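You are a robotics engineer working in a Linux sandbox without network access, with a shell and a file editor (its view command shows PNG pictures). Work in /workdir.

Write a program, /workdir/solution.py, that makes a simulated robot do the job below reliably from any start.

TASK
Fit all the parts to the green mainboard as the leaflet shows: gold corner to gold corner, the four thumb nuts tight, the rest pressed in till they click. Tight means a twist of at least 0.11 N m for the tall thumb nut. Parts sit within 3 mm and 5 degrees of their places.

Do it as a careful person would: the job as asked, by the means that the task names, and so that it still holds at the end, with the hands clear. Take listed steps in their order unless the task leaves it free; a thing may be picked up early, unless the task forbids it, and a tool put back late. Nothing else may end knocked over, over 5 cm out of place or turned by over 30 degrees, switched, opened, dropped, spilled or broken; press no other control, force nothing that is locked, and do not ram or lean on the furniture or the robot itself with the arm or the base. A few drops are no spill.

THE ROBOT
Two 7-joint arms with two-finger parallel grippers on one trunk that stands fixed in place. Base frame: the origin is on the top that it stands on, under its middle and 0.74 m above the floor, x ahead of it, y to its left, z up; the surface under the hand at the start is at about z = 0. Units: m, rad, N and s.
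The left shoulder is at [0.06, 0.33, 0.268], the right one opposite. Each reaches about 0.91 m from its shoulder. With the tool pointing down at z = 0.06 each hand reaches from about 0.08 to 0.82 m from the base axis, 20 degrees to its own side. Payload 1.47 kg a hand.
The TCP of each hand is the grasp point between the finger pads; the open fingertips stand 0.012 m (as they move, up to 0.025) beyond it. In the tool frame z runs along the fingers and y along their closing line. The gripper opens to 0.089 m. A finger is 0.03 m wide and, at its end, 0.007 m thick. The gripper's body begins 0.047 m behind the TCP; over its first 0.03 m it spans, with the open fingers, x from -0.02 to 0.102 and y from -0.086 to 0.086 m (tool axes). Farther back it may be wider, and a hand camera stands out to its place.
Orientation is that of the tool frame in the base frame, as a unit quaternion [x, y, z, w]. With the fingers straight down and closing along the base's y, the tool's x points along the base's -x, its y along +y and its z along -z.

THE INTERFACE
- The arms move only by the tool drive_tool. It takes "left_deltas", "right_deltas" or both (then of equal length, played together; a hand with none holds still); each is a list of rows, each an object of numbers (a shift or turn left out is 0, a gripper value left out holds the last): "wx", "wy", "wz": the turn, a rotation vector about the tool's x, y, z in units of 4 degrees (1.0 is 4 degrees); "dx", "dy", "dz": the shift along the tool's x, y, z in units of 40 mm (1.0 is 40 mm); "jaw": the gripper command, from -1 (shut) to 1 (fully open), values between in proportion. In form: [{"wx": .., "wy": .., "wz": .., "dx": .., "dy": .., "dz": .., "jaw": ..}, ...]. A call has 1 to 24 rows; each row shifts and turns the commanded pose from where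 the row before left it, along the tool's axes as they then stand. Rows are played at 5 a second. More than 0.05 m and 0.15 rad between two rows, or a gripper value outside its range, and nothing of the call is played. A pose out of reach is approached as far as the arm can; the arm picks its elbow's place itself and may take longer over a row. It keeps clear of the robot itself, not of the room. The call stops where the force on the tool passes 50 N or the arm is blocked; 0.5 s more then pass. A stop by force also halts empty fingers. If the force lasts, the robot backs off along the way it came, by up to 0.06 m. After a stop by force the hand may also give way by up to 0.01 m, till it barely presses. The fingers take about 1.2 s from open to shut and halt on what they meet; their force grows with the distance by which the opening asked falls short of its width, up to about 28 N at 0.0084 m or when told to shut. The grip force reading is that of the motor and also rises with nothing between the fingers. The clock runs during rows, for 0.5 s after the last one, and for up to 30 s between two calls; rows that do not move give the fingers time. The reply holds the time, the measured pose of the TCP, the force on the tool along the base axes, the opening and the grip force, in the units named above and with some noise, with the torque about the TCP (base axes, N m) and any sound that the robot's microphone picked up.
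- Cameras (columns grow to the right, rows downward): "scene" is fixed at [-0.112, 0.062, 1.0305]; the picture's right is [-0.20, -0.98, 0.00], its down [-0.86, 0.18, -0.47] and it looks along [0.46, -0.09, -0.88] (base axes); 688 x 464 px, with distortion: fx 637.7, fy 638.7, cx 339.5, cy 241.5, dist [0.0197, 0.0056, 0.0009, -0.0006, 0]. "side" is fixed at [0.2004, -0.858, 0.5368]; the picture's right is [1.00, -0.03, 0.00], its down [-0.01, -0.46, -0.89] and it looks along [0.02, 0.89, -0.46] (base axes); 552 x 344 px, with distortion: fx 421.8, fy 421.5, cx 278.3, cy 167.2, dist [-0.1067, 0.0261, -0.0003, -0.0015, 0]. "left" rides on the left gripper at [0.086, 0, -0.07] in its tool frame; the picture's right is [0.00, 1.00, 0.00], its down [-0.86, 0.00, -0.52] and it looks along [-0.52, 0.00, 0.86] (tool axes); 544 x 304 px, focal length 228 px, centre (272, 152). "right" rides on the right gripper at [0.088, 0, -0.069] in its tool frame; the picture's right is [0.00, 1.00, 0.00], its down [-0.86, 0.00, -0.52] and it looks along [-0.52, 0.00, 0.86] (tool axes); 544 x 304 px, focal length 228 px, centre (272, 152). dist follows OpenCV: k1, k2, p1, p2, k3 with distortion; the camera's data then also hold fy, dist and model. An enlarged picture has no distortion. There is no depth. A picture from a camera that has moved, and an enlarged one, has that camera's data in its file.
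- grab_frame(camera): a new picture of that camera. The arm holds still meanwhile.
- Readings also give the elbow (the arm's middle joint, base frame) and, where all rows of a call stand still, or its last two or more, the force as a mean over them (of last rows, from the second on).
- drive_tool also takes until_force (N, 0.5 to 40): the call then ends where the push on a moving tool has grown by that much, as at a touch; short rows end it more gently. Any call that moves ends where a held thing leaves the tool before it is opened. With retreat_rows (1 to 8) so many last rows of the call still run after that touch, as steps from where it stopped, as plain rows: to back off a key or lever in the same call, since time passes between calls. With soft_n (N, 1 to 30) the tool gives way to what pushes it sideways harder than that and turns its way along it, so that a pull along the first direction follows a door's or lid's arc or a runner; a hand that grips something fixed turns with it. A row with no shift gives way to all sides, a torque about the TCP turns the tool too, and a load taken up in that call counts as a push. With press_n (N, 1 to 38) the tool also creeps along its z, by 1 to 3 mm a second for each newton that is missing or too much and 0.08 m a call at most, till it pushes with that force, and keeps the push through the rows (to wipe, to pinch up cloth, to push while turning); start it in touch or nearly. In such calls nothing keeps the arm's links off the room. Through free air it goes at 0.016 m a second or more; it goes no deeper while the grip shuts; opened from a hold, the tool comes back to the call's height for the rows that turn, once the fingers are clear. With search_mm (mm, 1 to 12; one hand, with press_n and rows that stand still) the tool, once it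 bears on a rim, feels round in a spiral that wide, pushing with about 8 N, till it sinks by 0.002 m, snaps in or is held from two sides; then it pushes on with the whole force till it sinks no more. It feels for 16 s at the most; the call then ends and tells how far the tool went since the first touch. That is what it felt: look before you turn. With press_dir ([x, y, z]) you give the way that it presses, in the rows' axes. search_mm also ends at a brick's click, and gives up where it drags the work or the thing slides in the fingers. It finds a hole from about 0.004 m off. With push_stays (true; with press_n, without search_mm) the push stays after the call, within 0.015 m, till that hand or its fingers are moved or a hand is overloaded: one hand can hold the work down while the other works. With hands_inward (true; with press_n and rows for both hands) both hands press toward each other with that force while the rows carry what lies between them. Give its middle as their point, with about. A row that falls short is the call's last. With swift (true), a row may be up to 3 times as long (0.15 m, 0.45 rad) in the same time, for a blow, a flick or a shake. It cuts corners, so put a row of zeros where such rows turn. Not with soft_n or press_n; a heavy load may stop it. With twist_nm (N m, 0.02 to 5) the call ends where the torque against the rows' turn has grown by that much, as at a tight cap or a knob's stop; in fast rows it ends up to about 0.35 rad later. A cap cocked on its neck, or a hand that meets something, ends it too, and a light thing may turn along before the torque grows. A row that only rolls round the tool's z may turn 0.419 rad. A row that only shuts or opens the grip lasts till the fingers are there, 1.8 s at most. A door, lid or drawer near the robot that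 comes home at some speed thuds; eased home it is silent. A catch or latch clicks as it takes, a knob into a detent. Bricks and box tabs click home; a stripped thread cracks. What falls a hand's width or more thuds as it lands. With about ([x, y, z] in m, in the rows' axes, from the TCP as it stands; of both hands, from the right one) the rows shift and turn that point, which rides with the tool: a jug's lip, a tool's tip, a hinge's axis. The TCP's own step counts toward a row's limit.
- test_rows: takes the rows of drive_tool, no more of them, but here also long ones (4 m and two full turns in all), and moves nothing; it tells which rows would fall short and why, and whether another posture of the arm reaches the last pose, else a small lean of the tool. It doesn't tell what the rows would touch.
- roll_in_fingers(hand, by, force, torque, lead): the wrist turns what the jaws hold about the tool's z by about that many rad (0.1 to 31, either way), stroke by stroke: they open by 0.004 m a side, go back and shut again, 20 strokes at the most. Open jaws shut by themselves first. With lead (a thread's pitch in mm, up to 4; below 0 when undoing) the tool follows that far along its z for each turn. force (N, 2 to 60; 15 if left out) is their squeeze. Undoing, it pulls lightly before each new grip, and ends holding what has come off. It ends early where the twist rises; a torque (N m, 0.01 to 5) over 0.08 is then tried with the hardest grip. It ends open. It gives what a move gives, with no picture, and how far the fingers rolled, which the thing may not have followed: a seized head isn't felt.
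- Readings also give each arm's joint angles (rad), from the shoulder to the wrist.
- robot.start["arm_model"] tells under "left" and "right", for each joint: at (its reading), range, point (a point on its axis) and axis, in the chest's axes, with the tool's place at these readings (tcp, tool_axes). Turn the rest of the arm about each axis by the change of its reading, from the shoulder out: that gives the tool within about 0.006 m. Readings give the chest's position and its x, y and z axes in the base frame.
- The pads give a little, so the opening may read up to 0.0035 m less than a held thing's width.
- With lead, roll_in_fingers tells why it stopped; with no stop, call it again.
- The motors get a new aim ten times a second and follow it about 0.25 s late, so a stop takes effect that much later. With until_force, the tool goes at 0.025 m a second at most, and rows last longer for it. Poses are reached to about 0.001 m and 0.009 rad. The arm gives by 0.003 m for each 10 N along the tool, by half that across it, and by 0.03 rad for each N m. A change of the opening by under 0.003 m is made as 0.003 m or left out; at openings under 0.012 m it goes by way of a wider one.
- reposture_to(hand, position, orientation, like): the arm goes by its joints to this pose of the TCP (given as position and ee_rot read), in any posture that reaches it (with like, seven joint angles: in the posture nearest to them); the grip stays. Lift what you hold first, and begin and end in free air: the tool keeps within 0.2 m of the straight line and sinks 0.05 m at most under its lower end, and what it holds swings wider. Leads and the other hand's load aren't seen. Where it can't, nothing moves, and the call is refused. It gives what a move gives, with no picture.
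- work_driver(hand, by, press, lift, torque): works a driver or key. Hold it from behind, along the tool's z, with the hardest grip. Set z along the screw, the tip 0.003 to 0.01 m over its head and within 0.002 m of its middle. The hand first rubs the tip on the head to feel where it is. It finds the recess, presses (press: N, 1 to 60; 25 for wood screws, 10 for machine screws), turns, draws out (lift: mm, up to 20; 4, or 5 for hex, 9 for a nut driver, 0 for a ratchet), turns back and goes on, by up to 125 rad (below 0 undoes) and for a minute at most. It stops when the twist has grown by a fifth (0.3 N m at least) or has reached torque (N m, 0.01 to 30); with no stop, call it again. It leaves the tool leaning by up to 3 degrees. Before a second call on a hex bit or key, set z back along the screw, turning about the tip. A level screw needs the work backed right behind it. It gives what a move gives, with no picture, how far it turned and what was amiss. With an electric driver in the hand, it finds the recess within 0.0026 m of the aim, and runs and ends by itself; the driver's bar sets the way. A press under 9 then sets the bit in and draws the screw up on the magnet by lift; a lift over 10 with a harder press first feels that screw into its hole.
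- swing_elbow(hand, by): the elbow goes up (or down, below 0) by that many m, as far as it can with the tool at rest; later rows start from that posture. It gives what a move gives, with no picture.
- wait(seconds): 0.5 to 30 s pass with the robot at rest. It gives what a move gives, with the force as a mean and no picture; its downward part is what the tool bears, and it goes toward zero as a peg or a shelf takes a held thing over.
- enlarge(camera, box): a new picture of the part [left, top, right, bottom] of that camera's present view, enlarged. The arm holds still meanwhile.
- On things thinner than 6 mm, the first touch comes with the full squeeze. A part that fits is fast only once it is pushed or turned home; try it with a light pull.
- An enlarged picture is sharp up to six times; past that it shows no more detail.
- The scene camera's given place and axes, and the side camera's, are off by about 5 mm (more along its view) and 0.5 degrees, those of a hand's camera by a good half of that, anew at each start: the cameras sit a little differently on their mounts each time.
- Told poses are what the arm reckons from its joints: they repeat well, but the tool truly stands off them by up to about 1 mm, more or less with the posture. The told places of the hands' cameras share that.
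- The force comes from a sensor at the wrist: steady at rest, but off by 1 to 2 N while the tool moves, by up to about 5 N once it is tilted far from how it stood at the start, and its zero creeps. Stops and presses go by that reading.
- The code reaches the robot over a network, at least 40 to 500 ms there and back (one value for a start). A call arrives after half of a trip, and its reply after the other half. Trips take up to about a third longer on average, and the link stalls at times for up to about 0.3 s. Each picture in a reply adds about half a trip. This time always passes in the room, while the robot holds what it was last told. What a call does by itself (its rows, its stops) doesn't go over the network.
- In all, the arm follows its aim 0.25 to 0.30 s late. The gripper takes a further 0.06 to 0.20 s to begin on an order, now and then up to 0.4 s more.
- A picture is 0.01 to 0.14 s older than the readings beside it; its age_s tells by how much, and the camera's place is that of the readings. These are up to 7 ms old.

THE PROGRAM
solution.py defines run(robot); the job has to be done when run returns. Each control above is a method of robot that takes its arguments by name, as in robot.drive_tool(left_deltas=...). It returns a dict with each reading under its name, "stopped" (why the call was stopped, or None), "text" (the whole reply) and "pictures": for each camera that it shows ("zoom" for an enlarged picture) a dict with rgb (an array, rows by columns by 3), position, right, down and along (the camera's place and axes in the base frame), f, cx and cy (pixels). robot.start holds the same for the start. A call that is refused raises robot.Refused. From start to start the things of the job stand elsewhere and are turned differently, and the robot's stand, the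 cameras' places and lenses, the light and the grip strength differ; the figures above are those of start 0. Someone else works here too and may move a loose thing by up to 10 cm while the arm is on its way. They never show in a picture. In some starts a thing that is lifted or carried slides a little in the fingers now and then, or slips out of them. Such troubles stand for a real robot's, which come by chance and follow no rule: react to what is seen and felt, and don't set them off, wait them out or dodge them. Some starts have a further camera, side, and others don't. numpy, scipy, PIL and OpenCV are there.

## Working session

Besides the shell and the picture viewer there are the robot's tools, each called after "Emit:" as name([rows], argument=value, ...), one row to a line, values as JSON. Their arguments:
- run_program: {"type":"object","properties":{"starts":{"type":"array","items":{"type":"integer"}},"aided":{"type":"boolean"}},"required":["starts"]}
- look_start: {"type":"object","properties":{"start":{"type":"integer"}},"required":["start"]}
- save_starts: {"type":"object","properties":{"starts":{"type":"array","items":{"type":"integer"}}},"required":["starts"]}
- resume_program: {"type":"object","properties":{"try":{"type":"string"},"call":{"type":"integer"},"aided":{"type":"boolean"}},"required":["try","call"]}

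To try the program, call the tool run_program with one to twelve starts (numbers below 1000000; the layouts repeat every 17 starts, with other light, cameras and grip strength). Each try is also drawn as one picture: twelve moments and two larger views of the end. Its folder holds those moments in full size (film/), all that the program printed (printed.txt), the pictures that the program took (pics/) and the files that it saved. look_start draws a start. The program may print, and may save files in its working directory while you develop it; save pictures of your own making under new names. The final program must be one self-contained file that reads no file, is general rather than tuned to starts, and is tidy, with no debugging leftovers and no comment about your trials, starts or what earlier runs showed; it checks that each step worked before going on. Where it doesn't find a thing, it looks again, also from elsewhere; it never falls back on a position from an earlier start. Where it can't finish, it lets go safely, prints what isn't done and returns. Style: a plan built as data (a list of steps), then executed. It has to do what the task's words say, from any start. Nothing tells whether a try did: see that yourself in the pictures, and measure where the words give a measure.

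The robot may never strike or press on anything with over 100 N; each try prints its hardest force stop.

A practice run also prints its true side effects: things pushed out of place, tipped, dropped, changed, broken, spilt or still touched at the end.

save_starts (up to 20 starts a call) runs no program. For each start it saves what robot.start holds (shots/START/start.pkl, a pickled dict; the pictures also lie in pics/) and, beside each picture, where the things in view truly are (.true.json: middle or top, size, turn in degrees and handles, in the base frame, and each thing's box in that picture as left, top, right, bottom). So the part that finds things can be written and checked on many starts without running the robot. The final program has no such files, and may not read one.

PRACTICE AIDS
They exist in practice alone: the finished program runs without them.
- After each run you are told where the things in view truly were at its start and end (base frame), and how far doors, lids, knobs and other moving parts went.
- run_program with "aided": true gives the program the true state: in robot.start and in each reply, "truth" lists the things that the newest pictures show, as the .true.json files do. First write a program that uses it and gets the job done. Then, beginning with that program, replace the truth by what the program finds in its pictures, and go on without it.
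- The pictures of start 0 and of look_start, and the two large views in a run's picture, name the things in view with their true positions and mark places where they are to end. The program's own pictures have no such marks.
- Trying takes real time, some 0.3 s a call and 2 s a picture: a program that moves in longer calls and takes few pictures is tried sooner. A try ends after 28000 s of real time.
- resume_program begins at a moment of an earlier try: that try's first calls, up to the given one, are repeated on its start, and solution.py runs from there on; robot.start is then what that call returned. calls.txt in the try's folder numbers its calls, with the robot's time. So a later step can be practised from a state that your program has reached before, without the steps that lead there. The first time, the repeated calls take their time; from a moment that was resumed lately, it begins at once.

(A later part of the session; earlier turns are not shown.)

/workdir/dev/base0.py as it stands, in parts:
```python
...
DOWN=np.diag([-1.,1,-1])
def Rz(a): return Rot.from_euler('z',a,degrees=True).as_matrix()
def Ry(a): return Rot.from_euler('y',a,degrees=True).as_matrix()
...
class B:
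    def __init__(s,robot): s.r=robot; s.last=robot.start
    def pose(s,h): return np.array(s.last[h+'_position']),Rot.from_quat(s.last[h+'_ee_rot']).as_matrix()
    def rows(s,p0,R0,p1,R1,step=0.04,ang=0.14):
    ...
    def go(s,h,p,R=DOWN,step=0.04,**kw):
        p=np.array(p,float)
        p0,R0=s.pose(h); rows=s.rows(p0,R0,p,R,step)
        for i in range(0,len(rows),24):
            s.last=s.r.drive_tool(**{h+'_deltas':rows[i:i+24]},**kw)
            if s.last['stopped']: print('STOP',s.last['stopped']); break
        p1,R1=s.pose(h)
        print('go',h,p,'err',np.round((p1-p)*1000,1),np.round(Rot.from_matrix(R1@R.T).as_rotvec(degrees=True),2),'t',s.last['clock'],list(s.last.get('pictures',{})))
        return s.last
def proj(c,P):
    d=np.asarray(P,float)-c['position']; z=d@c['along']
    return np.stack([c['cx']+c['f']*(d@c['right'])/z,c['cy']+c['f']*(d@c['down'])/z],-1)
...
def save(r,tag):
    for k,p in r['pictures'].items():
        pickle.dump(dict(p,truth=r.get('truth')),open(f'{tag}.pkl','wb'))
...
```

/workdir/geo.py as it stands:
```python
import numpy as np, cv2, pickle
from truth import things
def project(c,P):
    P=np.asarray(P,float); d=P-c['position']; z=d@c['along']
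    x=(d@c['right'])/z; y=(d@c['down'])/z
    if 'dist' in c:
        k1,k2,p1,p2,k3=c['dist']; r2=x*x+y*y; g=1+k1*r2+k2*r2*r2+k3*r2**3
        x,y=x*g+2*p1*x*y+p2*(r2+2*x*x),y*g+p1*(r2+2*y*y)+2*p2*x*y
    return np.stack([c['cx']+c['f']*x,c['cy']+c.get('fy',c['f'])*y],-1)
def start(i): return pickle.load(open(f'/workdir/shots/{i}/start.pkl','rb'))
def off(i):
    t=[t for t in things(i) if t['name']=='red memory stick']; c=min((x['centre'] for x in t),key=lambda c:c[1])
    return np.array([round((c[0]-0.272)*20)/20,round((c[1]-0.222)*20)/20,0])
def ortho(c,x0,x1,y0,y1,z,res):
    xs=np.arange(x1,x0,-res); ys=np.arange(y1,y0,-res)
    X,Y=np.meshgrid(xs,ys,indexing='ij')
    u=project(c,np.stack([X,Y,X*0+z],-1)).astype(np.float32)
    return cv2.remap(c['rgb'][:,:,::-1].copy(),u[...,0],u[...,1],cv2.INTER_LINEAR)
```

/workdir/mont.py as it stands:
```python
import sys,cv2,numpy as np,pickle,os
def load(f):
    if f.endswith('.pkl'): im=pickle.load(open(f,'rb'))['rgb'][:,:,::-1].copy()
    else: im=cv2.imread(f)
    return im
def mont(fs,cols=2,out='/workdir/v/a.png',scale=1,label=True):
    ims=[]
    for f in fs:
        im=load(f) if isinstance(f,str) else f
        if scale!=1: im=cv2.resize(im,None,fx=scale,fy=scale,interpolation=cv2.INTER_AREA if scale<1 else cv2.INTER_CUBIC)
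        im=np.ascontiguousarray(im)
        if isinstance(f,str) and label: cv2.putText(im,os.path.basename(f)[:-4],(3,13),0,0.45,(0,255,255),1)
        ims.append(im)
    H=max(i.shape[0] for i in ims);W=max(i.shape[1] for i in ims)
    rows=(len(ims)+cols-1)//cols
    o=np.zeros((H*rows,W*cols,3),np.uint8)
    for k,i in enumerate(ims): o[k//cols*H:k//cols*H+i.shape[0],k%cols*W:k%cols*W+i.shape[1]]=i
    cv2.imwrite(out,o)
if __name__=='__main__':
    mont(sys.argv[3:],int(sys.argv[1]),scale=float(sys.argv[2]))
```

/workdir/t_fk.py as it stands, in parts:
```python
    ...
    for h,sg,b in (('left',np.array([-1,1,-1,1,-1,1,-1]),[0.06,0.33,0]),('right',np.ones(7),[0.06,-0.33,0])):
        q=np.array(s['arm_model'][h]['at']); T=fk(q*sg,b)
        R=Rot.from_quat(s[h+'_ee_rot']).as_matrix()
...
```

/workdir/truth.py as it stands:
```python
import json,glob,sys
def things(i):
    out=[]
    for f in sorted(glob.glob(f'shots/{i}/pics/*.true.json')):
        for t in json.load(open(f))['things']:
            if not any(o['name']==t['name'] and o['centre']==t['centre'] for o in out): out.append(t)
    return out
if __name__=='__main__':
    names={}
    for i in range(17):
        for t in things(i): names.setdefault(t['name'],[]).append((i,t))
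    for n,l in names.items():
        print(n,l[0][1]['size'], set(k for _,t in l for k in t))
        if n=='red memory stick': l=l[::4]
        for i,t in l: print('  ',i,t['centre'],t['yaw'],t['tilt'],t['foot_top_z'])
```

```bash
cd /workdir; sed -i 's/T=fk(q\*sg,b)/qq=q*sg; qq[3]=np.pi-q[3]; T=fk(qq,b)/; /^print(start(3)/,$d' t_fk.py; python3 t_fk.py | cut -c1-130 | awk '{$3="";$4="";$5="";$6="";$7="";$8="";$9=""; print}' | head -34
```

```text
0 left        -2.57] [-0.2243 -0.0021 -3.0164] [ 0. -0. 0.] [0.4574, 0.0725, 0.254] [0.06 0.33 0.
0 right        [-0.1223 0.0928 -2.9821] [-0.1 0. -0. ] [0.4632, -0.384, 0.296] [ 0.06 -0.3
1 left        -2.69] [ 0.0357 -0.2304 -2.8702] [-0. -0. -0.1] [0.4257, 0.182, 0.2943] [0.06 0.33 0
1 right        -2.42] [-0.1057 -0.0687 -3.158 ] [ 0. -0. -0.] [0.3569, -0.1609, 0.3221] [ 0.06 -0.33
2 left        -2.46] [-0.0195 -0.1822 -2.8693] [ 0.1 -0.1 -0.1] [0.3877, 0.0559, 0.2941] [0.06 0.33
2 right        -2.43] [-0.2186 -0.0179 -3.0031] [-0. -0. -0.1] [0.3696, -0.2789, 0.3547] [ 0.06 -0
3 left        -2.45] [-0.0812 -0.0973 -3.2124] [-0. 0. 0.] [0.385, 0.0728, 0.3518] [0.06 0.33 0.
3 right        -2.42] [-0.1218 -0.1123 -2.9877] [-0. -0. -0.1] [0.4164, -0.2025, 0.2915] [ 0.06 -0
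4 left        -2.67] [-0.0272 -0.019 -3.0261] [ 0. -0. 0.] [0.4321, 0.1656, 0.2532] [0.06 0.33 0.
4 right        -2.43] [-0.1224 -0.1685 -2.9529] [-0. 0. -0.1] [0.4264, -0.1799, 0.2567] [ 0.06 -0
5 left        -2.58] [ 0.0028 -0.2095 -2.8482] [ 0. -0. 0.] [0.4558, 0.0802, 0.2745] [0.06 0.33 0.
5 right        -2.43] [-0.0261 -0.0611 -2.8625] [-0. -0. -0.1] [0.3656, -0.2835, 0.3463] [ 0.06 -0
6 left        -2.63] [ 0.0967 -0.359 -3.2064] [-0. -0. -0.1] [0.45, 0.108, 0.2619] [0.06 0.33 0.
6 right        -2.75] [-0.188 -0.2321 -3.0225] [ 0.1 -0.1 -0.1] [0.4621, -0.3424, 0.2751] [ 0.06 -0
7 left        -2.6 ] [ 0.0796 -0.1557 -2.8727] [ 0.1 0. -0.1] [0.4437, 0.1283, 0.2872] [0.06 0.33
7 right        -2.41] [-0.1253 0.0909 -3.0796] [-0. 0. -0.] [0.393, -0.2442, 0.2793] [ 0.06 -0.33
8 left        -2.46] [-0.1765 -0.2582 -3.0782] [ 0. 0. -0.] [0.5588, 0.0363, 0.2746] [0.06 0.33 0.
8 right        -2.41] [-0.0082 -0.3453 -3.1112] [0. 0. 0.] [0.3534, -0.2987, 0.3452] [ 0.06 -0.33 0
9 left        -2.46] [ 0.0308 -0.07 -3.2961] [ 0. -0. 0.] [0.3877, 0.056, 0.3215] [0.06 0.33 0.
9 right        [-0.1083 0.0286 -2.8914] [ 0. 0. -0.] [0.4808, -0.4099, 0.2843] [ 0.06 -0.33
10 left        -2.37] [-0.1257 -0.07 -2.9687] [ 0. -0. -0.] [0.4624, -0.0261, 0.3024] [0.06 0.33 0
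10 right        [-0.0759 -0.0427 -3.0463] [0. 0. 0.] [0.417, -0.4867, 0.3169] [ 0.06 -0.33 0
11 left        -2.42] [-0.0819 -0.0578 -2.9927] [ 0. 0. -0.] [0.3675, 0.1352, 0.3604] [0.06 0.33 0.
11 right        -2.44] [-0.1306 -0.109 -3.1571] [ 0. -0. 0.] [0.3651, -0.1414, 0.3606] [ 0.06 -0.3
12 left        -2.46] [ 0.0008 0.0823 -2.9675] [-0. -0. 0.] [0.4629, 0.0171, 0.3278] [0.06 0.33 0.
12 right        [ 0.2363 0.0751 -2.8831] [0.1 0.1 0. ] [0.2703, -0.6708, 0.2744] [ 0.06 -0.3
13 left        -2.42] [ 0.0518 0.0308 -3.063 ] [-0. -0. 0.] [0.3694, 0.1285, 0.3409] [0.06 0.33 0.
13 right        -2.45] [ 0.0857 -0.1549 -2.92 ] [-0. -0. -0.] [0.3661, -0.1388, 0.3065] [ 0.06 -0.3
14 left        -2.46] [-0.0368 -0.1996 -3.2829] [ 0. -0. -0.1] [0.3813, 0.0894, 0.288] [0.06 0.33
14 right        -2.42] [-0.1044 -0.0286 -2.8365] [0. 0. 0.] [0.4318, -0.2727, 0.3625] [ 0.06 -0.33
15 left        -2.41] [ 0.0862 -0.1378 -2.9507] [ 0. 0. -0.1] [0.374, 0.1158, 0.3134] [0.06 0.33
15 right        -2.43] [-0.0857 -0.0587 -3.0796] [-0. 0. -0.1] [0.3941, -0.2439, 0.3429] [ 0.06 -
16 left        -2.43] [-0.0195 -0.3329 -3.2889] [ 0. -0. 0.] [0.4625, -0.0096, 0.3583] [0.06 0.33 0
16 right        [-0.2796 -0.1291 -3.0215] [-0. 0. -0.] [0.3498, -0.4036, 0.3397] [ 0.06 -0.3
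```

```bash
cd /workdir; cat > dev/kin0.py <<'E'
SIGN={'left':np.array([-1.,1,-1,-1,-1,1,-1]),'right':np.array([1.,1,1,-1,1,1,1])}
ZERO=np.array([0,0,0,np.pi,0,0,0])
SH={'left':np.array([0.06,0.33,0.268]),'right':np.array([0.06,-0.33,0.268])}
LO=np.array([-3.054,-2.024,-3.054,-0.052,-3.054,-1.658,-3.054]);HI=np.array([3.054,2.059,3.054,3.159,3.054,3.106,3.054])
DH=[(0,0,0),(0,-1,0),(0,1,0.293),(0.0525,1,0),(0.0775,1,0.3425),(0,1,0),(0.076,-1,0.2468)]
def fk(h,q):
    c=np.asarray(q)*SIGN[h]+ZERO; T=np.eye(4);T[:3,3]=SH[h];out=[]
    for i,(a,sa,d) in enumerate(DH):
        ca=1-abs(sa); co,s=np.cos(c[...,i]),np.sin(c[...,i]); M=np.zeros(co.shape+(4,4))
        M[...,0,0]=co;M[...,0,1]=-s;M[...,0,3]=a;M[...,1,0]=s*ca;M[...,1,1]=co*ca;M[...,1,2]=-sa;M[...,1,3]=-sa*d
        M[...,2,0]=s*sa;M[...,2,1]=co*sa;M[...,2,2]=ca;M[...,2,3]=ca*d;M[...,3,3]=1
        T=T@M;out.append(T)
    return np.stack(out,-3)
def dot(a,b): return (a*b).sum(-1)
def ik(h,p,R,n=240,margin=0.05):
    c7=np.linspace(-3.054+margin,3.054-margin,n); s,c=np.sin(c7)[:,None],np.cos(c7)[:,None]
    x6=c*R[:,0]-s*R[:,1]; z6=-s*R[:,0]-c*R[:,1]
    v=p-0.2468*R[:,2]-0.076*x6-SH[h]; D2=dot(v,v)
    L1,L2=np.hypot(0.293,0.0525),np.hypot(0.0775,0.3425)
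    with np.errstate(invalid='ignore'):
        c4=np.arctan2(0.0525*0.3425+0.293*0.0775,0.0525*0.0775-0.293*0.3425)-np.arccos((D2-L1**2-L2**2)/(2*L1*L2))
        s4,k4=np.sin(c4)[:,None],np.cos(c4)[:,None]
        al=0.0775+0.0525*k4+0.293*s4; be=0.3425+0.0525*s4-0.293*k4
        u1=v-dot(v,z6)[:,None]*z6; m=np.linalg.norm(u1,axis=1,keepdims=True); u1=u1/m; u2=np.cross(z6,u1)
        a=be/m; b=np.sqrt(1-a*a); out=[]
        for sb in (1,-1):
            z5=a*u1+sb*b*u2; x4=(v-be*z5)/al; z4=np.cross(z5,x4)
            x3=k4*x4+s4*z5; z3=s4*x4-k4*z5; y3=np.cross(z3,x3)
            c5=np.arctan2(dot(z6,x4),-dot(z6,z4)); x5=np.cos(c5)[:,None]*x4+np.sin(c5)[:,None]*z4
            c6=np.arctan2(dot(x6,z5),dot(x6,x5))
            for g in (1,-1):
                out.append(np.stack([np.arctan2(g*z3[:,1],g*z3[:,0]),g*np.arccos(z3[:,2]),np.arctan2(g*y3[:,2],-g*x3[:,2]),c4,c5,c6,c7],1))
        q=(np.vstack(out)-ZERO)*SIGN[h]
        return q[((q>LO+margin)&(q<HI-margin)).all(1)]
def best(h,p,R,q0=None):
    q=ik(h,np.array(p,float),R)
    if not len(q): return None
    T=fk(h,q); cost=-5*T[:,3,2,3]+0.3*q[:,2]**2+0.05*q[:,4]**2+0.02*q[:,6]**2
    if q0 is not None: cost+=0.03*((q-q0)**2).sum(1)
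    return q[np.argmin(cost)]
def repo(b,h,p,R):
    q=best(h,p,R,np.array(b.last[h+'_joint angles'])); t=b.last['clock']; t0=time.time()
    if q is None: print('no ik',h,p); return False
    try: b.last=b.r.reposture_to(hand=h,position=[float(x) for x in p],orientation=[float(x) for x in Rot.from_matrix(R).as_quat()],like=[float(x) for x in q])
    except b.r.Refused as e: print('REFUSED',h,np.round(p,3),q.round(2),e); return False
    p1,R1=b.pose(h)
    print('repo',h,np.round(p,3),'err',np.round((p1-p)*1000,1),np.round(Rot.from_matrix(R1@R.T).as_rotvec(degrees=True),2),'q',q.round(2),'dq',(b.last[h+'_joint angles']-q).round(2),'dt %.1f real %.1f'%(b.last['clock']-t,time.time()-t0),b.last['stopped'])
    return True
E
cat dev/base0.py dev/kin0.py > solution.py; python3 - <<'E'
exec(open('/workdir/solution.py').read())
R=Rz(40)@Ry(20)@DOWN;p=np.array([0.3,0.1,0.1])
for h in ('left','right'):
    t=time.time();q=ik(h,p,R);print(len(q),time.time()-t);T=fk(h,q)[:,-1];print(abs(T[:,:3,3]-p).max(),abs(T[:,:3,:3]-R).max(),best(h,p,R))
E
cat >> solution.py <<'E'
def szoom(b,cam,P,size,tag):
    c=b.r.start['pictures'][cam]; u=proj(c,P); z=(np.array(P)-c['position'])@c['along']; H,W=c['rgb'].shape[:2]
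    w=size/z*c['f']; hh=w*H/W
    r=b.r.enlarge(camera=cam,box=[float(u[0]-w/2),float(u[1]-hh/2),float(u[0]+w/2),float(u[1]+hh/2)])
    r['pictures']['zoom']['tool']=b.pose('right'); r['pictures']['zoom']['w']=b.last['right_grip_width']; save(r,tag)
def run(robot):
    b=B(robot)
    repo(b,'left',[0.3,0.42,0.25],Rz(180)@DOWN)
    P=np.array([0.33,-0.1,0.17]); d=P-robot.start['pictures']['side']['position']; d/=np.linalg.norm(d)
    z=np.array([0,0,-1.]); z-=d*(z@d); z/=np.linalg.norm(z)
    R=np.stack([np.cross(-d,z),-d,z],1)
    repo(b,'right',P,R); print(b.last['text'])
    szoom(b,'side',P-0.13*z,0.6,'g_side_all'); szoom(b,'side',P-0.05*z+0.03*R[:,0],0.3,'g_side')
    R=np.stack([d,np.cross(z,d),z],1)
    repo(b,'right',P,R)
    szoom(b,'side',P-0.13*z,0.6,'g_front_all')
    for j in (1,0,-0.55,-1):
        b.last=robot.drive_tool(right_deltas=[dict(jaw=j)]); b.last=robot.wait(seconds=0.5); print(j,b.last['right_grip_width'],b.last['right_finger_force'],b.last['clock'])
        szoom(b,'side',P-0.03*z,0.24,'g_front%d'%(j*10))
        save(robot.grab_frame(camera='right'),'own%d'%(j*10))
    b.last=robot.drive_tool(right_deltas=[dict(jaw=1)])
    repo(b,'right',[0.33,-0.2,0.3],Rz(180)@DOWN)
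    save(robot.grab_frame(camera='scene'),'scene');save(robot.grab_frame(camera='side'),'side')
    repo(b,'right',[0.3,-0.35,0.3],Rz(-60)@DOWN); save(robot.grab_frame(camera='right'),'env1')
    repo(b,'right',[0.4,-0.2,0.35],Rz(-100)@DOWN); save(robot.grab_frame(camera='right'),'env2')
    repo(b,'right',[0.25,-0.15,0.35],Rz(180)@DOWN); save(robot.grab_frame(camera='right'),'env3')
    for P in ([0.2,-0.3,0.1],[0.17,-0.3,0.08],[0.15,-0.3,0.08],[0.13,-0.22,0.08],[0.1,-0.1,0.08],[0.1,0.0,0.08]):
        for yaw in (0,90,180,-90): repo(b,'right',P,Rz(yaw)@DOWN)
E
```

```text
323 0.0010673999786376953
5.551115123125783e-16 1.3833364480753068e-15 [ 0.55192182 -0.15985432  0.03593163  2.62435125  0.46643348  0.83566941
 -2.19958159]
87 0.0005004405975341797
3.0531133177191805e-16 6.661338147750939e-16 [ 0.94512184  0.47951468  0.0805041   1.74730159  0.07613233  1.24869844
 -2.85317155]
```

Emit:
run_program(starts=[14])

```text
start 14: the program crashed; ended at 9 s after 3 calls; force stops 0; side effects: none; picture: runs/005_start14/film.png
truly, at the start (base frame, m): copper heat sink middle [0.265, -0.138, 0.027], turned -90.0 degrees; new processor middle [0.24, 0.349, 0.024], turned -90.0 degrees; tall thumb nut middle [0.166, -0.087, 0.009], turned -168.0 degrees; tall thumb nut middle [0.188, -0.18, 0.014], turned -144.0 degrees; tall thumb nut middle [0.175, -0.14, 0.01], turned -157.0 degrees; tall thumb nut middle [0.161, -0.271, 0.009], turned 123.0 degrees; red memory stick middle [0.272, 0.222, 0.028], turned -90.0 degrees; red memory stick middle [0.272, 0.25, 0.028], turned -90.0 degrees; red memory stick middle [0.272, 0.278, 0.028], turned -90.0 degrees; red memory stick middle [0.272, 0.306, 0.028], turned -90.0 degrees; graphics card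 middle [0.451, 0.377, 0.02], turned -51.0 degrees; network card middle [0.421, 0.286, 0.042], turned -90.0 degrees; narrow heat sink middle [0.351, -0.111, 0.016], turned 27.0 degrees; blue heat sink middle [0.365, -0.235, 0.02], turned 105.0 degrees; boot module middle [0.405, -0.114, 0.031], turned -90.0 degrees; security module middle [0.352, -0.162, 0.015], turned -107.0 degrees
truly, at the end (base frame, m): copper heat sink middle [0.265, -0.138, 0.027], turned -90.0 degrees; new processor middle [0.24, 0.349, 0.024], turned -90.0 degrees; tall thumb nut middle [0.166, -0.087, 0.009], turned -168.0 degrees; tall thumb nut middle [0.188, -0.18, 0.014], turned -144.0 degrees; tall thumb nut middle [0.175, -0.14, 0.01], turned -157.0 degrees; tall thumb nut middle [0.161, -0.271, 0.009], turned 123.0 degrees; red memory stick middle [0.272, 0.222, 0.028], turned -90.0 degrees; red memory stick middle [0.272, 0.25, 0.028], turned -90.0 degrees; red memory stick middle [0.272, 0.278, 0.028], turned -90.0 degrees; red memory stick middle [0.272, 0.306, 0.028], turned -90.0 degrees; graphics card middle [0.451, 0.377, 0.02], turned -51.0 degrees; network card middle [0.421, 0.286, 0.042], turned -90.0 degrees; narrow heat sink middle [0.351, -0.111, 0.016], turned 27.0 degrees; blue heat sink middle [0.365, -0.235, 0.02], turned 105.0 degrees; boot module middle [0.405, -0.114, 0.031], turned -90.0 degrees; security module middle [0.352, -0.162, 0.015], turned -107.0 degrees
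repo left [0.3  0.42 0.25] err [-0.8  0.  -0.2] [ 0.11 -0.11  0.34] q [-0.33 -0.79 -0.03  2.62 -0.02  1.31 -0.34] dq [ 0.   -0.01 -0.    0.   -0.   -0.    0.01] dt 3.4 real 3.9 None
repo right [ 0.33 -0.1   0.17] err [ 0.1  0.1 -0.7] [-0.28  0.17  0.23] q [ 0.87 -0.11 -0.09  2.31 -0.13  1.2   1.22] dq [ 0.05  0.   -0.05 -0.   -0.01  0.01  0.  ] dt 5.3 real 4.8 None
clock: 8.7
left_position: [0.2995, 0.4197, 0.2498]
left_ee_rot: [1.0, 0.001, 0.001, -0.001]
left_wrist_force: [-0.1, -0.2, 0.1]
left_ft_torque: [0.03, -0.01, 0.0]
left_grip_width: 0.0889
left_finger_force: 0.0
left_joint angles: [-0.321, -0.792, -0.028, 2.627, -0.021, 1.304, -0.333]
left_elbow: [-0.1031, 0.277, 0.511]
right_position: [0.3301, -0.0999, 0.1693]
right_ee_rot: [0.973, -0.184, -0.027, 0.14]
right_wrist_force: [0.2, 0.7, -0.2]
right_ft_torque: [-0.11, 0.04, 0.01]
right_grip_width: 0.0889
right_finger_force: 0.1
right_joint angles: [0.916, -0.106, -0.138, 2.304, -0.136, 1.21, 1.222]
right_elbow: [0.0779, -0.318, 0.565]
chest position: [0.0001, 0.0001, 0.2679]
chest axes: [[1.0, 0.0, 0.0], [0.0, 1.0, 0.0], [0.0, 0.0, 1.0]]
Traceback (most recent call last):
  File "solution.py", line 107, in run
    szoom(b,'side',P-0.13*z,0.6,'g_side_all'); szoom(b,'side',P-0.05*z+0.03*R[:,0],0.3,'g_side')
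    ~~~~~^^^^^^^^^^^^^^^^^^^^^^^^^^^^^^^^^^^^
  File "solution.py", line 98, in szoom
    r=b.r.enlarge(camera=cam,box=[float(u[0]-w/2),float(u[1]-hh/2),float(u[0]+w/2),float(u[1]+hh/2)])
Refused: -14.689236002880023 is not a number from 0 to 344
```

```bash
cd /workdir; python3 - <<'E'
s=open('solution.py').read()
s=s.replace("""    r=b.r.enlarge(camera=cam,box=[float(u[0]-w/2),float(u[1]-hh/2),float(u[0]+w/2),float(u[1]+hh/2)])""","""    l=np.clip(u[0]-w/2,0,W-w); t=np.clip(u[1]-hh/2,0,H-hh)
    r=b.r.enlarge(camera=cam,box=[float(l),float(t),float(l+w),float(t+hh)])""").replace("; print(b.last['text'])","")
s=s.replace("def run(robot):\n","def run(robot):\n    print('REAL',time.time()%10000)\n    try: run1(robot)\n    finally: print('REAL',time.time()%10000)\ndef run1(robot):\n")
s=s.replace("    for P in ([0.2,-0.3,0.1]","    if robot.start['left_position'][0]>0.39: return\n    for P in ([0.2,-0.3,0.1]")
open('solution.py','w').write(s)
E
```

```text
(no output)
```

Emit:
run_program(starts=[14,0,1,6], aided=true)

```text
start 14: the program ran to its end; ended at 95 s after 56 calls; force stops 0; side effects: none; picture: runs/006_start14/film.png
truly, at the start (base frame, m): copper heat sink middle [0.265, -0.138, 0.027], turned -90.0 degrees; new processor middle [0.24, 0.349, 0.024], turned -90.0 degrees; tall thumb nut middle [0.166, -0.087, 0.009], turned -168.0 degrees; tall thumb nut middle [0.188, -0.18, 0.014], turned -144.0 degrees; tall thumb nut middle [0.175, -0.14, 0.01], turned -157.0 degrees; tall thumb nut middle [0.161, -0.271, 0.009], turned 123.0 degrees; red memory stick middle [0.272, 0.222, 0.028], turned -90.0 degrees; red memory stick middle [0.272, 0.25, 0.028], turned -90.0 degrees; red memory stick middle [0.272, 0.278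, 0.028], turned -90.0 degrees; red memory stick middle [0.272, 0.306, 0.028], turned -90.0 degrees; graphics card middle [0.451, 0.377, 0.02], turned -51.0 degrees; network card middle [0.421, 0.286, 0.042], turned -90.0 degrees; narrow heat sink middle [0.351, -0.111, 0.016], turned 27.0 degrees; blue heat sink middle [0.365, -0.235, 0.02], turned 105.0 degrees; boot module middle [0.405, -0.114, 0.031], turned -90.0 degrees; security module middle [0.352, -0.162, 0.015], turned -107.0 degrees
truly, at the end (base frame, m): copper heat sink middle [0.265, -0.138, 0.027], turned -90.0 degrees; new processor middle [0.24, 0.349, 0.024], turned -90.0 degrees; tall thumb nut middle [0.166, -0.087, 0.009], turned -168.0 degrees; tall thumb nut middle [0.188, -0.18, 0.014], turned -144.0 degrees; tall thumb nut middle [0.175, -0.14, 0.01], turned -157.0 degrees; tall thumb nut middle [0.161, -0.271, 0.009], turned 123.0 degrees; red memory stick middle [0.272, 0.222, 0.028], turned -90.0 degrees; red memory stick middle [0.272, 0.25, 0.028], turned -90.0 degrees; red memory stick middle [0.272, 0.278, 0.028], turned -90.0 degrees; red memory stick middle [0.272, 0.306, 0.028], turned -90.0 degrees; graphics card middle [0.451, 0.377, 0.02], turned -51.0 degrees; network card middle [0.421, 0.286, 0.042], turned -90.0 degrees; narrow heat sink middle [0.351, -0.111, 0.016], turned 27.0 degrees; blue heat sink middle [0.365, -0.235, 0.02], turned 105.0 degrees; boot module middle [0.405, -0.114, 0.031], turned -90.0 degrees; security module middle [0.352, -0.162, 0.015], turned -107.0 degrees
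0.08] [-0.13 -0.46  0.26  2.95 -2.95 -0.65  1.52] it found no way there; nothing moved
REFUSED right [ 0.15 -0.3   0.08] [ 0.03 -0.54  0.17  3.01 -3.   -0.68  0.06] it found no way there; nothing moved
REFUSED right [ 0.15 -0.3   0.08] [ 0.01 -0.54  0.18  3.01 -2.99 -0.68 -1.52] it found no way there; nothing moved
REFUSED right [ 0.15 -0.3   0.08] [-0.28 -0.59  0.35  3.02 -2.84 -0.71  2.93] it found no way there; nothing moved
REFUSED right [ 0.15 -0.3   0.08] [-0.07 -0.56  0.23  3.01 -2.95 -0.69  1.55] it found no way there; nothing moved
REFUSED right [ 0.13 -0.22  0.08] [ 0.67 -0.38  0.24  2.89 -2.99 -0.63  0.77] it found no way there; nothing moved
REFUSED right [ 0.13 -0.22  0.08] [ 0.68 -0.38  0.23  2.89 -3.   -0.63 -0.79] it found no way there; nothing moved
REFUSED right [ 0.13 -0.22  0.08] [-0.31 -0.78  0.86  2.99 -2.38 -0.88  2.98] it found no way there; nothing moved
repo right [ 0.13 -0.22  0.08] err [ 0.1 -0.1  0. ] [-0.08  0.24  0.32] q [ 0.45 -0.41  0.39  2.9  -2.88 -0.64  2.17] dq [-0.07 -0.01  0.05  0.    0.03 -0.01 -0.06] dt 8.4 real 2.0 None
repo right [ 0.1  -0.1   0.08] err [-0.4  0.2  0.2] [ 0.23  0.11 -0.23] q [ 1.55 -0.61 -0.2   3.04 -0.18  0.71 -1.62] dq [-0.   -0.    0.    0.    0.01 -0.   -0.  ] dt 5.5 real 6.3 None
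repo right [ 0.1  -0.1   0.08] err [-0.6 -0.1 -0.3] [-0.   -0.16  0.16] q [ 1.82 -0.66 -0.55  3.02 -0.49  0.77 -2.98] dq [ 0.09 -0.04 -0.11 -0.01 -0.1   0.04  0.07] dt 2.7 real 3.4 None
repo right [ 0.1  -0.1   0.08] err [-0.1  0.  -0.1] [ 0.11 -0.   -0.11] q [ 1.33 -0.6   0.09  3.04  0.08  0.7   1.34] dq [-0.03 -0.    0.04  0.    0.04 -0.   -0.02] dt 5.9 real 5.1 None
repo right [ 0.1  -0.1   0.08] err [-0.2  0.1 -0.1] [0.   0.   0.16] q [ 1.41 -0.6  -0.01  3.04 -0.01  0.7  -0.16] dq [-0.01  0.    0.02  0.    0.02 -0.   -0.01] dt 3.0 real 3.5 None
REFUSED right [0.1  0.   0.08] [ 1.53 -0.18 -0.08  2.72 -0.03  0.6  -1.67] it found no way there; nothing moved
repo right [0.1  0.   0.08] err [0.2 0.2 0.1] [-0.08 -0.08  0.  ] q [ 1.28 -0.18  0.18  2.72  0.06  0.6   2.98] dq [-0.11 -0.    0.11 -0.    0.03  0.   -0.02] dt 5.3 real 4.5 None
repo right [0.1  0.   0.08] err [ 0.   0.2 -0.2] [ 0.11 -0.23  0.  ] q [ 1.43 -0.18  0.02  2.72  0.01  0.6   1.45] dq [-0.07 -0.    0.07  0.    0.02 -0.   -0.01] dt 3.0 real 3.6 None
repo right [0.1  0.   0.08] err [-0.3  0.3 -0.4] [ 0.16  0.   -0.16] q [ 1.48 -0.18 -0.03  2.72 -0.01  0.6  -0.11] dq [ 0.01  0.   -0.01  0.   -0.   -0.01  0.01] dt 3.0 real 2.7 None
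REAL 7176.886930942535

start 0: the program ran to its end; ended at 47 s after 32 calls; force stops 0; side effects: none; picture: runs/006_start0/film.png
truly, at the start (base frame, m): copper heat sink middle [0.164, -0.264, 0.017], turned 95.0 degrees; new processor middle [0.24, 0.299, 0.024], turned -90.0 degrees; tall thumb nut middle [0.271, -0.314, 0.015], turned -42.0 degrees; tall thumb nut middle [0.203, -0.19, 0.02], turned 176.0 degrees; tall thumb nut middle [0.163, -0.057, 0.009], turned -141.0 degrees; tall thumb nut middle [0.251, -0.204, 0.02], turned 10.0 degrees; red memory stick middle [0.272, 0.172, 0.028], turned -90.0 degrees; red memory stick middle [0.272, 0.2, 0.028], turned -90.0 degrees; red memory stick middle [0.272, 0.228, 0.028], turned -90.0 degrees; red memory stick middle [0.272, 0.256, 0.028], turned -90.0 degrees; graphics card middle [0.373, 0.24, 0.047], turned -90.0 degrees; network card middle [0.448, 0.299, 0.02], turned 5.0 degrees; narrow heat sink middle [0.333, -0.175, 0.016], turned -13.0 degrees; blue heat sink middle [0.345, -0.264, 0.02], turned -90.0 degrees; boot module middle [0.405, -0.164, 0.031], turned -90.0 degrees; security module middle [0.438, -0.245, 0.015], turned 121.0 degrees
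truly, at the end (base frame, m): copper heat sink middle [0.164, -0.264, 0.017], turned 95.0 degrees; new processor middle [0.24, 0.299, 0.024], turned -90.0 degrees; tall thumb nut middle [0.271, -0.314, 0.015], turned -42.0 degrees; tall thumb nut middle [0.203, -0.19, 0.02], turned 176.0 degrees; tall thumb nut middle [0.163, -0.057, 0.009], turned -141.0 degrees; tall thumb nut middle [0.251, -0.204, 0.02], turned 10.0 degrees; red memory stick middle [0.272, 0.172, 0.028], turned -90.0 degrees; red memory stick middle [0.272, 0.2, 0.028], turned -90.0 degrees; red memory stick middle [0.272, 0.228, 0.028], turned -90.0 degrees; red memory stick middle [0.272, 0.256, 0.028], turned -90.0 degrees; graphics card middle [0.373, 0.24, 0.047], turned -90.0 degrees; network card middle [0.448, 0.299, 0.02], turned 5.0 degrees; narrow heat sink middle [0.333, -0.175, 0.016], turned -13.0 degrees; blue heat sink middle [0.345, -0.264, 0.02], turned -90.0 degrees; boot module middle [0.405, -0.164, 0.031], turned -90.0 degrees; security module middle [0.438, -0.245, 0.015], turned 121.0 degrees
REAL 7056.187934398651
repo left [0.3  0.42 0.25] err [ 0.1 -0.5 -0.6] [-0.11 -0.23 -0.11] q [-0.37 -0.79  0.01  2.62  0.01  1.31 -0.36] dq [ 0. -0. -0.  0. -0. -0. -0.] dt 3.5 real 3.1 None
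repo right [ 0.33 -0.1   0.17] err [-0.8 -0.2  0. ] [-0.22  0.12  0.27] q [ 0.58 -0.01  0.27  2.21 -0.23  1.33  1.12] dq [-0.11 -0.    0.11  0.    0.    0.   -0.  ] dt 3.0 real 3.3 None
repo right [ 0.33 -0.1   0.17] err [0.  0.  0.3] [ 0.09 -0.01  0.14] q [ 1.7  -0.02 -0.84  2.21 -0.24  1.34 -0.44] dq [-1.22  0.    1.22  0.    0.02 -0.01 -0.02] dt 4.2 real 3.2 None
1 0.0887 0.0 14.0
0 0.044 0.0 18.8
-0.55 0.02 0.0 23.3
-1 0.0 22.3 27.7
repo right [ 0.33 -0.2   0.3 ] err [ 0.  -0.5 -0.5] [ 0.11 -0.11 -0.23] q [ 0.38 -0.62  0.05  2.38  0.03  1.38  0.41] dq [ 0. -0. -0.  0. -0. -0.  0.] dt 2.2 real 3.2 None
repo right [ 0.3  -0.35  0.3 ] err [ 0.2  0.  -0.3] [ 0.24 -0.27  0.16] q [ 0.09 -0.85 -0.11  2.51 -0.08  1.48 -2.07] dq [ 0.02 -0.   -0.02  0.   -0.01 -0.    0.01] dt 5.2 real 4.8 None
repo right [ 0.4  -0.2   0.35] err [-0.5  0.1 -0.2] [-0.16  0.01  0.02] q [ 0.32 -0.38  0.03  2.07  0.01  1.46 -1.04] dq [-0.  0.  0. -0. -0.  0.  0.] dt 3.2 real 3.5 None
repo right [ 0.25 -0.15  0.35] err [-0.4  0.1 -0.2] [ 0.11 -0.11  0.23] q [ 0.63 -0.74  0.08  2.31  0.05  1.57  0.69] dq [-0.01 -0.    0.01  0.    0.01 -0.   -0.01] dt 3.8 real 3.1 None
REAL 7124.502246379852

start 1: the program ran to its end; ended at 46 s after 32 calls; force stops 0; side effects: none; picture: runs/006_start1/film.png
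truly, at the start (base frame, m): copper heat sink middle [0.265, -0.088, 0.027], turned -90.0 degrees; new processor middle [0.24, 0.399, 0.024], turned -90.0 degrees; tall thumb nut middle [0.167, -0.025, 0.009], turned -179.0 degrees; tall thumb nut middle [0.147, -0.152, 0.01], turned -8.0 degrees; tall thumb nut middle [0.153, -0.199, 0.009], turned 102.0 degrees; tall thumb nut middle [0.181, -0.095, 0.009], turned 68.0 degrees; red memory stick middle [0.272, 0.272, 0.028], turned -90.0 degrees; red memory stick middle [0.272, 0.3, 0.028], turned -90.0 degrees; red memory stick middle [0.272, 0.328, 0.028], turned -90.0 degrees; red memory stick middle [0.272, 0.356, 0.028], turned -90.0 degrees; graphics card middle [0.373, 0.34, 0.047], turned -90.0 degrees; network card middle [0.435, 0.412, 0.02], turned 112.0 degrees; narrow heat sink middle [0.34, -0.069, 0.016], turned -77.0 degrees; blue heat sink middle [0.345, -0.164, 0.02], turned -90.0 degrees; boot module middle [0.405, -0.064, 0.031], turned -90.0 degrees; security module middle [0.44, -0.07, 0.015], turned -14.0 degrees
truly, at the end (base frame, m): copper heat sink middle [0.265, -0.088, 0.027], turned -90.0 degrees; new processor middle [0.24, 0.399, 0.024], turned -90.0 degrees; tall thumb nut middle [0.167, -0.025, 0.009], turned -179.0 degrees; tall thumb nut middle [0.147, -0.152, 0.01], turned -8.0 degrees; tall thumb nut middle [0.153, -0.199, 0.009], turned 102.0 degrees; tall thumb nut middle [0.181, -0.095, 0.009], turned 68.0 degrees; red memory stick middle [0.272, 0.272, 0.028], turned -90.0 degrees; red memory stick middle [0.272, 0.3, 0.028], turned -90.0 degrees; red memory stick middle [0.272, 0.328, 0.028], turned -90.0 degrees; red memory stick middle [0.272, 0.356, 0.028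], turned -90.0 degrees; graphics card middle [0.373, 0.34, 0.047], turned -90.0 degrees; network card middle [0.435, 0.412, 0.02], turned 112.0 degrees; narrow heat sink middle [0.34, -0.069, 0.016], turned -77.0 degrees; blue heat sink middle [0.345, -0.164, 0.02], turned -90.0 degrees; boot module middle [0.405, -0.064, 0.031], turned -90.0 degrees; security module middle [0.44, -0.07, 0.015], turned -14.0 degrees
REAL 7054.624518156052
repo left [0.3  0.42 0.25] err [-0.5  0.2  0.1] [ 0.23 -0.23  0.  ] q [-0.37 -0.79  0.01  2.62  0.01  1.31 -0.36] dq [ 0.01 -0.01 -0.01  0.   -0.01 -0.    0.  ] dt 3.6 real 3.2 None
repo right [ 0.33 -0.1   0.17] err [ 0.3 -0.1  0.2] [-0.16  0.05 -0.01] q [ 0.94  0.07 -0.14  2.12 -0.15  1.43  1.29] dq [-0.06  0.    0.06 -0.   -0.    0.    0.  ] dt 5.3 real 4.7 None
repo right [ 0.33 -0.1   0.17] err [-0.1  0.2 -0.1] [0.01 0.06 0.2 ] q [ 0.71  0.07  0.1   2.12 -0.16  1.43 -0.26] dq [ 0.1  -0.   -0.1   0.    0.   -0.   -0.01] dt 4.0 real 2.7 None
1 0.0888 0.0 15.9
0 0.0444 0.0 20.4
-0.55 0.0196 0.1 24.4
-1 0.0 22.8 28.5
repo right [ 0.33 -0.2   0.3 ] err [-0.5  0.  -0.3] [-0.   -0.23 -0.11] q [ 0.43 -0.62  0.01  2.38  0.01  1.38  0.44] dq [-0. -0.  0.  0. -0. -0.  0.] dt 1.9 real 2.0 None
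repo right [ 0.3  -0.35  0.3 ] err [-0.3  0.2 -0.4] [ 0.1  -0.06 -0.26] q [ 0.09 -0.85 -0.11  2.51 -0.08  1.48 -2.07] dq [ 0.01 -0.   -0.01  0.   -0.01 -0.    0.01] dt 5.1 real 4.6 None
repo right [ 0.4  -0.2   0.35] err [ 0.2  0.6 -0.4] [-0.06  0.25  0.18] q [ 0.32 -0.38  0.03  2.07  0.01  1.46 -1.04] dq [-0.01  0.    0.01 -0.    0.    0.   -0.01] dt 3.0 real 3.5 None
repo right [ 0.25 -0.15  0.35] err [-0.1 -0.3 -0.2] [-0.11  0.    0.11] q [ 0.63 -0.74  0.08  2.31  0.05  1.57  0.69] dq [-0.01 -0.    0.01  0.    0.    0.   -0.01] dt 3.6 real 2.8 None
REAL 7124.313312292099

start 6: the program ran to its end; ended at 40 s after 32 calls; force stops 0; side effects: none; picture: runs/006_start6/film.png
truly, at the start (base frame, m): copper heat sink middle [0.101, -0.19, 0.017], turned 48.0 degrees; new processor middle [0.19, 0.349, 0.024], turned -90.0 degrees; tall thumb nut middle [0.217, -0.164, 0.02], turned 169.0 degrees; tall thumb nut middle [0.21, -0.283, 0.009], turned -178.0 degrees; tall thumb nut middle [0.095, -0.023, 0.009], turned 51.0 degrees; tall thumb nut middle [0.193, -0.108, 0.02], turned -133.0 degrees; red memory stick middle [0.222, 0.222, 0.028], turned -90.0 degrees; red memory stick middle [0.222, 0.25, 0.028], turned -90.0 degrees; red memory stick middle [0.222, 0.278, 0.028], turned -90.0 degrees; red memory stick middle [0.222, 0.306, 0.028], turned -90.0 degrees; graphics card middle [0.323, 0.29, 0.047], turned -90.0 degrees; network card middle [0.371, 0.286, 0.042], turned -90.0 degrees; narrow heat sink middle [0.295, -0.134, 0.021], turned -90.0 degrees; blue heat sink middle [0.295, -0.214, 0.02], turned -90.0 degrees; boot module middle [0.355, -0.114, 0.031], turned -90.0 degrees; security module middle [0.407, -0.223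, 0.011], turned 61.0 degrees
truly, at the end (base frame, m): copper heat sink middle [0.101, -0.19, 0.017], turned 48.0 degrees; new processor middle [0.19, 0.349, 0.024], turned -90.0 degrees; tall thumb nut middle [0.217, -0.164, 0.02], turned 169.0 degrees; tall thumb nut middle [0.21, -0.283, 0.009], turned -178.0 degrees; tall thumb nut middle [0.095, -0.023, 0.009], turned 51.0 degrees; tall thumb nut middle [0.193, -0.108, 0.02], turned -133.0 degrees; red memory stick middle [0.222, 0.222, 0.028], turned -90.0 degrees; red memory stick middle [0.222, 0.25, 0.028], turned -90.0 degrees; red memory stick middle [0.222, 0.278, 0.028], turned -90.0 degrees; red memory stick middle [0.222, 0.306, 0.028], turned -90.0 degrees; graphics card middle [0.323, 0.29, 0.047], turned -90.0 degrees; network card middle [0.371, 0.286, 0.042], turned -90.0 degrees; narrow heat sink middle [0.295, -0.134, 0.021], turned -90.0 degrees; blue heat sink middle [0.295, -0.214, 0.02], turned -90.0 degrees; boot module middle [0.355, -0.114, 0.031], turned -90.0 degrees; security module middle [0.407, -0.223, 0.011], turned 61.0 degrees
REAL 7053.9887771606445
repo left [0.3  0.42 0.25] err [-0.3 -0.2  0. ] [-0.11 -0.11 -0.11] q [-0.37 -0.79  0.01  2.62  0.01  1.31 -0.36] dq [ 0.01 -0.   -0.01  0.   -0.01  0.    0.  ] dt 3.4 real 3.2 None
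repo right [ 0.33 -0.1   0.17] err [ 0.  -0.2  0. ] [0.07 0.09 0.  ] q [ 0.9  -0.1  -0.09  2.31 -0.2   1.21  1.07] dq [ 0.06 -0.   -0.06 -0.   -0.01  0.    0.  ] dt 5.2 real 4.4 None
repo right [ 0.33 -0.1   0.17] err [ 0.   0.3 -0.2] [-0.27  0.18  0.08] q [ 0.75 -0.1   0.06  2.31 -0.19  1.21 -0.52] dq [-0.03  0.01  0.03 -0.01  0.    0.   -0.  ] dt 3.2 real 2.9 None
1 0.0889 0.0 14.3
0 0.0445 0.1 18.1
-0.55 0.0195 0.0 21.4
-1 0.0 22.6 24.5
repo right [ 0.33 -0.2   0.3 ] err [-0.3 -0.2  0.3] [-0.11 -0.11 -0.23] q [ 0.43 -0.62  0.01  2.38  0.01  1.38  0.44] dq [-0.01 -0.    0.01  0.    0.   -0.    0.  ] dt 2.0 real 3.3 None
repo right [ 0.3  -0.35  0.3 ] err [-0.4 -0.4 -0.2] [ 0.1  -0.06 -0.  ] q [ 0.09 -0.85 -0.11  2.51 -0.08  1.48 -2.07] dq [ 0.02 -0.   -0.01  0.   -0.01  0.    0.01] dt 4.4 real 4.1 None
repo right [ 0.4  -0.2   0.35] err [0.1 0.6 0. ] [-0.01 -0.16  0.18] q [ 0.32 -0.38  0.03  2.07  0.01  1.46 -1.04] dq [ 0. -0.  0.  0. -0. -0. -0.] dt 2.4 real 2.6 None
repo right [ 0.25 -0.15  0.35] err [0.1 0.2 0. ] [-0.34  0.11  0.23] q [ 0.63 -0.74  0.08  2.31  0.05  1.57  0.69] dq [-0.01  0.    0.01 -0.    0.    0.   -0.01] dt 3.1 real 2.9 None
REAL 7115.620178699493
```

```bash
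cd /workdir; grep -n "0.08\]\|0.1 *\]" runs/006_start14/printed.txt | cut -c1-60,95-170 | head -9; cat > t_grip.py <<'E'
from geo import *
from mont import mont
def grid(f,ax,lims,res=0.0004):
    c=pickle.load(open(f,'rb')); p,R=c['tool']
    a=np.arange(lims[0],lims[1],res); z=np.arange(lims[2],lims[3],res)
    Z,A=np.meshgrid(z,a,indexing='ij'); P=p+A[...,None]*R[:,ax]+Z[...,None]*R[:,2]
    u=project(c,P).astype(np.float32); im=cv2.remap(c['rgb'][:,:,::-1].copy(),u[...,0],u[...,1],cv2.INTER_CUBIC)
    im=(255*(im/255)**0.7).astype(np.uint8); st=0.02 if res<0.0006 else 0.05
    for v in np.arange(-0.4,0.4,st):
        col=(0,0,255) if abs(v)<1e-6 else (200,200,0)
        k=int(round((v-lims[0])/res)); 
        if 0<=k<im.shape[1]: im[::3,k]=col
        k=int(round((v-lims[2])/res)); 
        if 0<=k<im.shape[0]: im[k,::3]=col
    return im
d='runs/006_start6/'
mont([grid(d+'g_side_all.pkl',0,(-0.2,0.2,-0.32,0.04),0.001),grid(d+'g_front_all.pkl',1,(-0.2,0.2,-0.32,0.04),0.001),grid(d+'g_side.pkl',0,(-0.06,0.13,-0.12,0.03)),grid(d+'g_front10.pkl',1,(-0.095,0.095,-0.1,0.04)),grid(d+'g_front-5.pkl',1,(-0.095,0.095,-0.1,0.04)),grid(d+'g_front-10.pkl',1,(-0.095,0.095,-0.1,0.04))],3)
E
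python3 t_grip.py
```

```text
13:REFUSED right [ 0.2 -0.3  0.1] [ 0.59 -0.4  -0.28  2.83  there; nothing moved
14:REFUSED right [ 0.2 -0.3  0.1] [ 0.82 -0.44 -0.43  2.84  there; nothing moved
15:repo right [ 0.2 -0.3  0.1] err [0.2 0.1 0.2] [ 0.23 -0. 4 -2.83 -0.74  2.88] dq [-0.05 -0.01  0.03  0.    0.03 -0.01 -0.05] dt 7.3 r
16:REFUSED right [ 0.2 -0.3  0.1] [-0.15 -0.4   0.26  2.83 -there; nothing moved
17:REFUSED right [ 0.17 -0.3   0.08] [-0.02 -0.45  0.19  2.9ay there; nothing moved
18:REFUSED right [ 0.17 -0.3   0.08] [-0.04 -0.45  0.2   2.9ay there; nothing moved
19:REFUSED right [ 0.17 -0.3   0.08] [-0.32 -0.5   0.38  2.9ay there; nothing moved
20:REFUSED right [ 0.17 -0.3   0.08] [-0.13 -0.46  0.26  2.9ay there; nothing moved
21:REFUSED right [ 0.15 -0.3   0.08] [ 0.03 -0.54  0.17  3.0ay there; nothing moved
```

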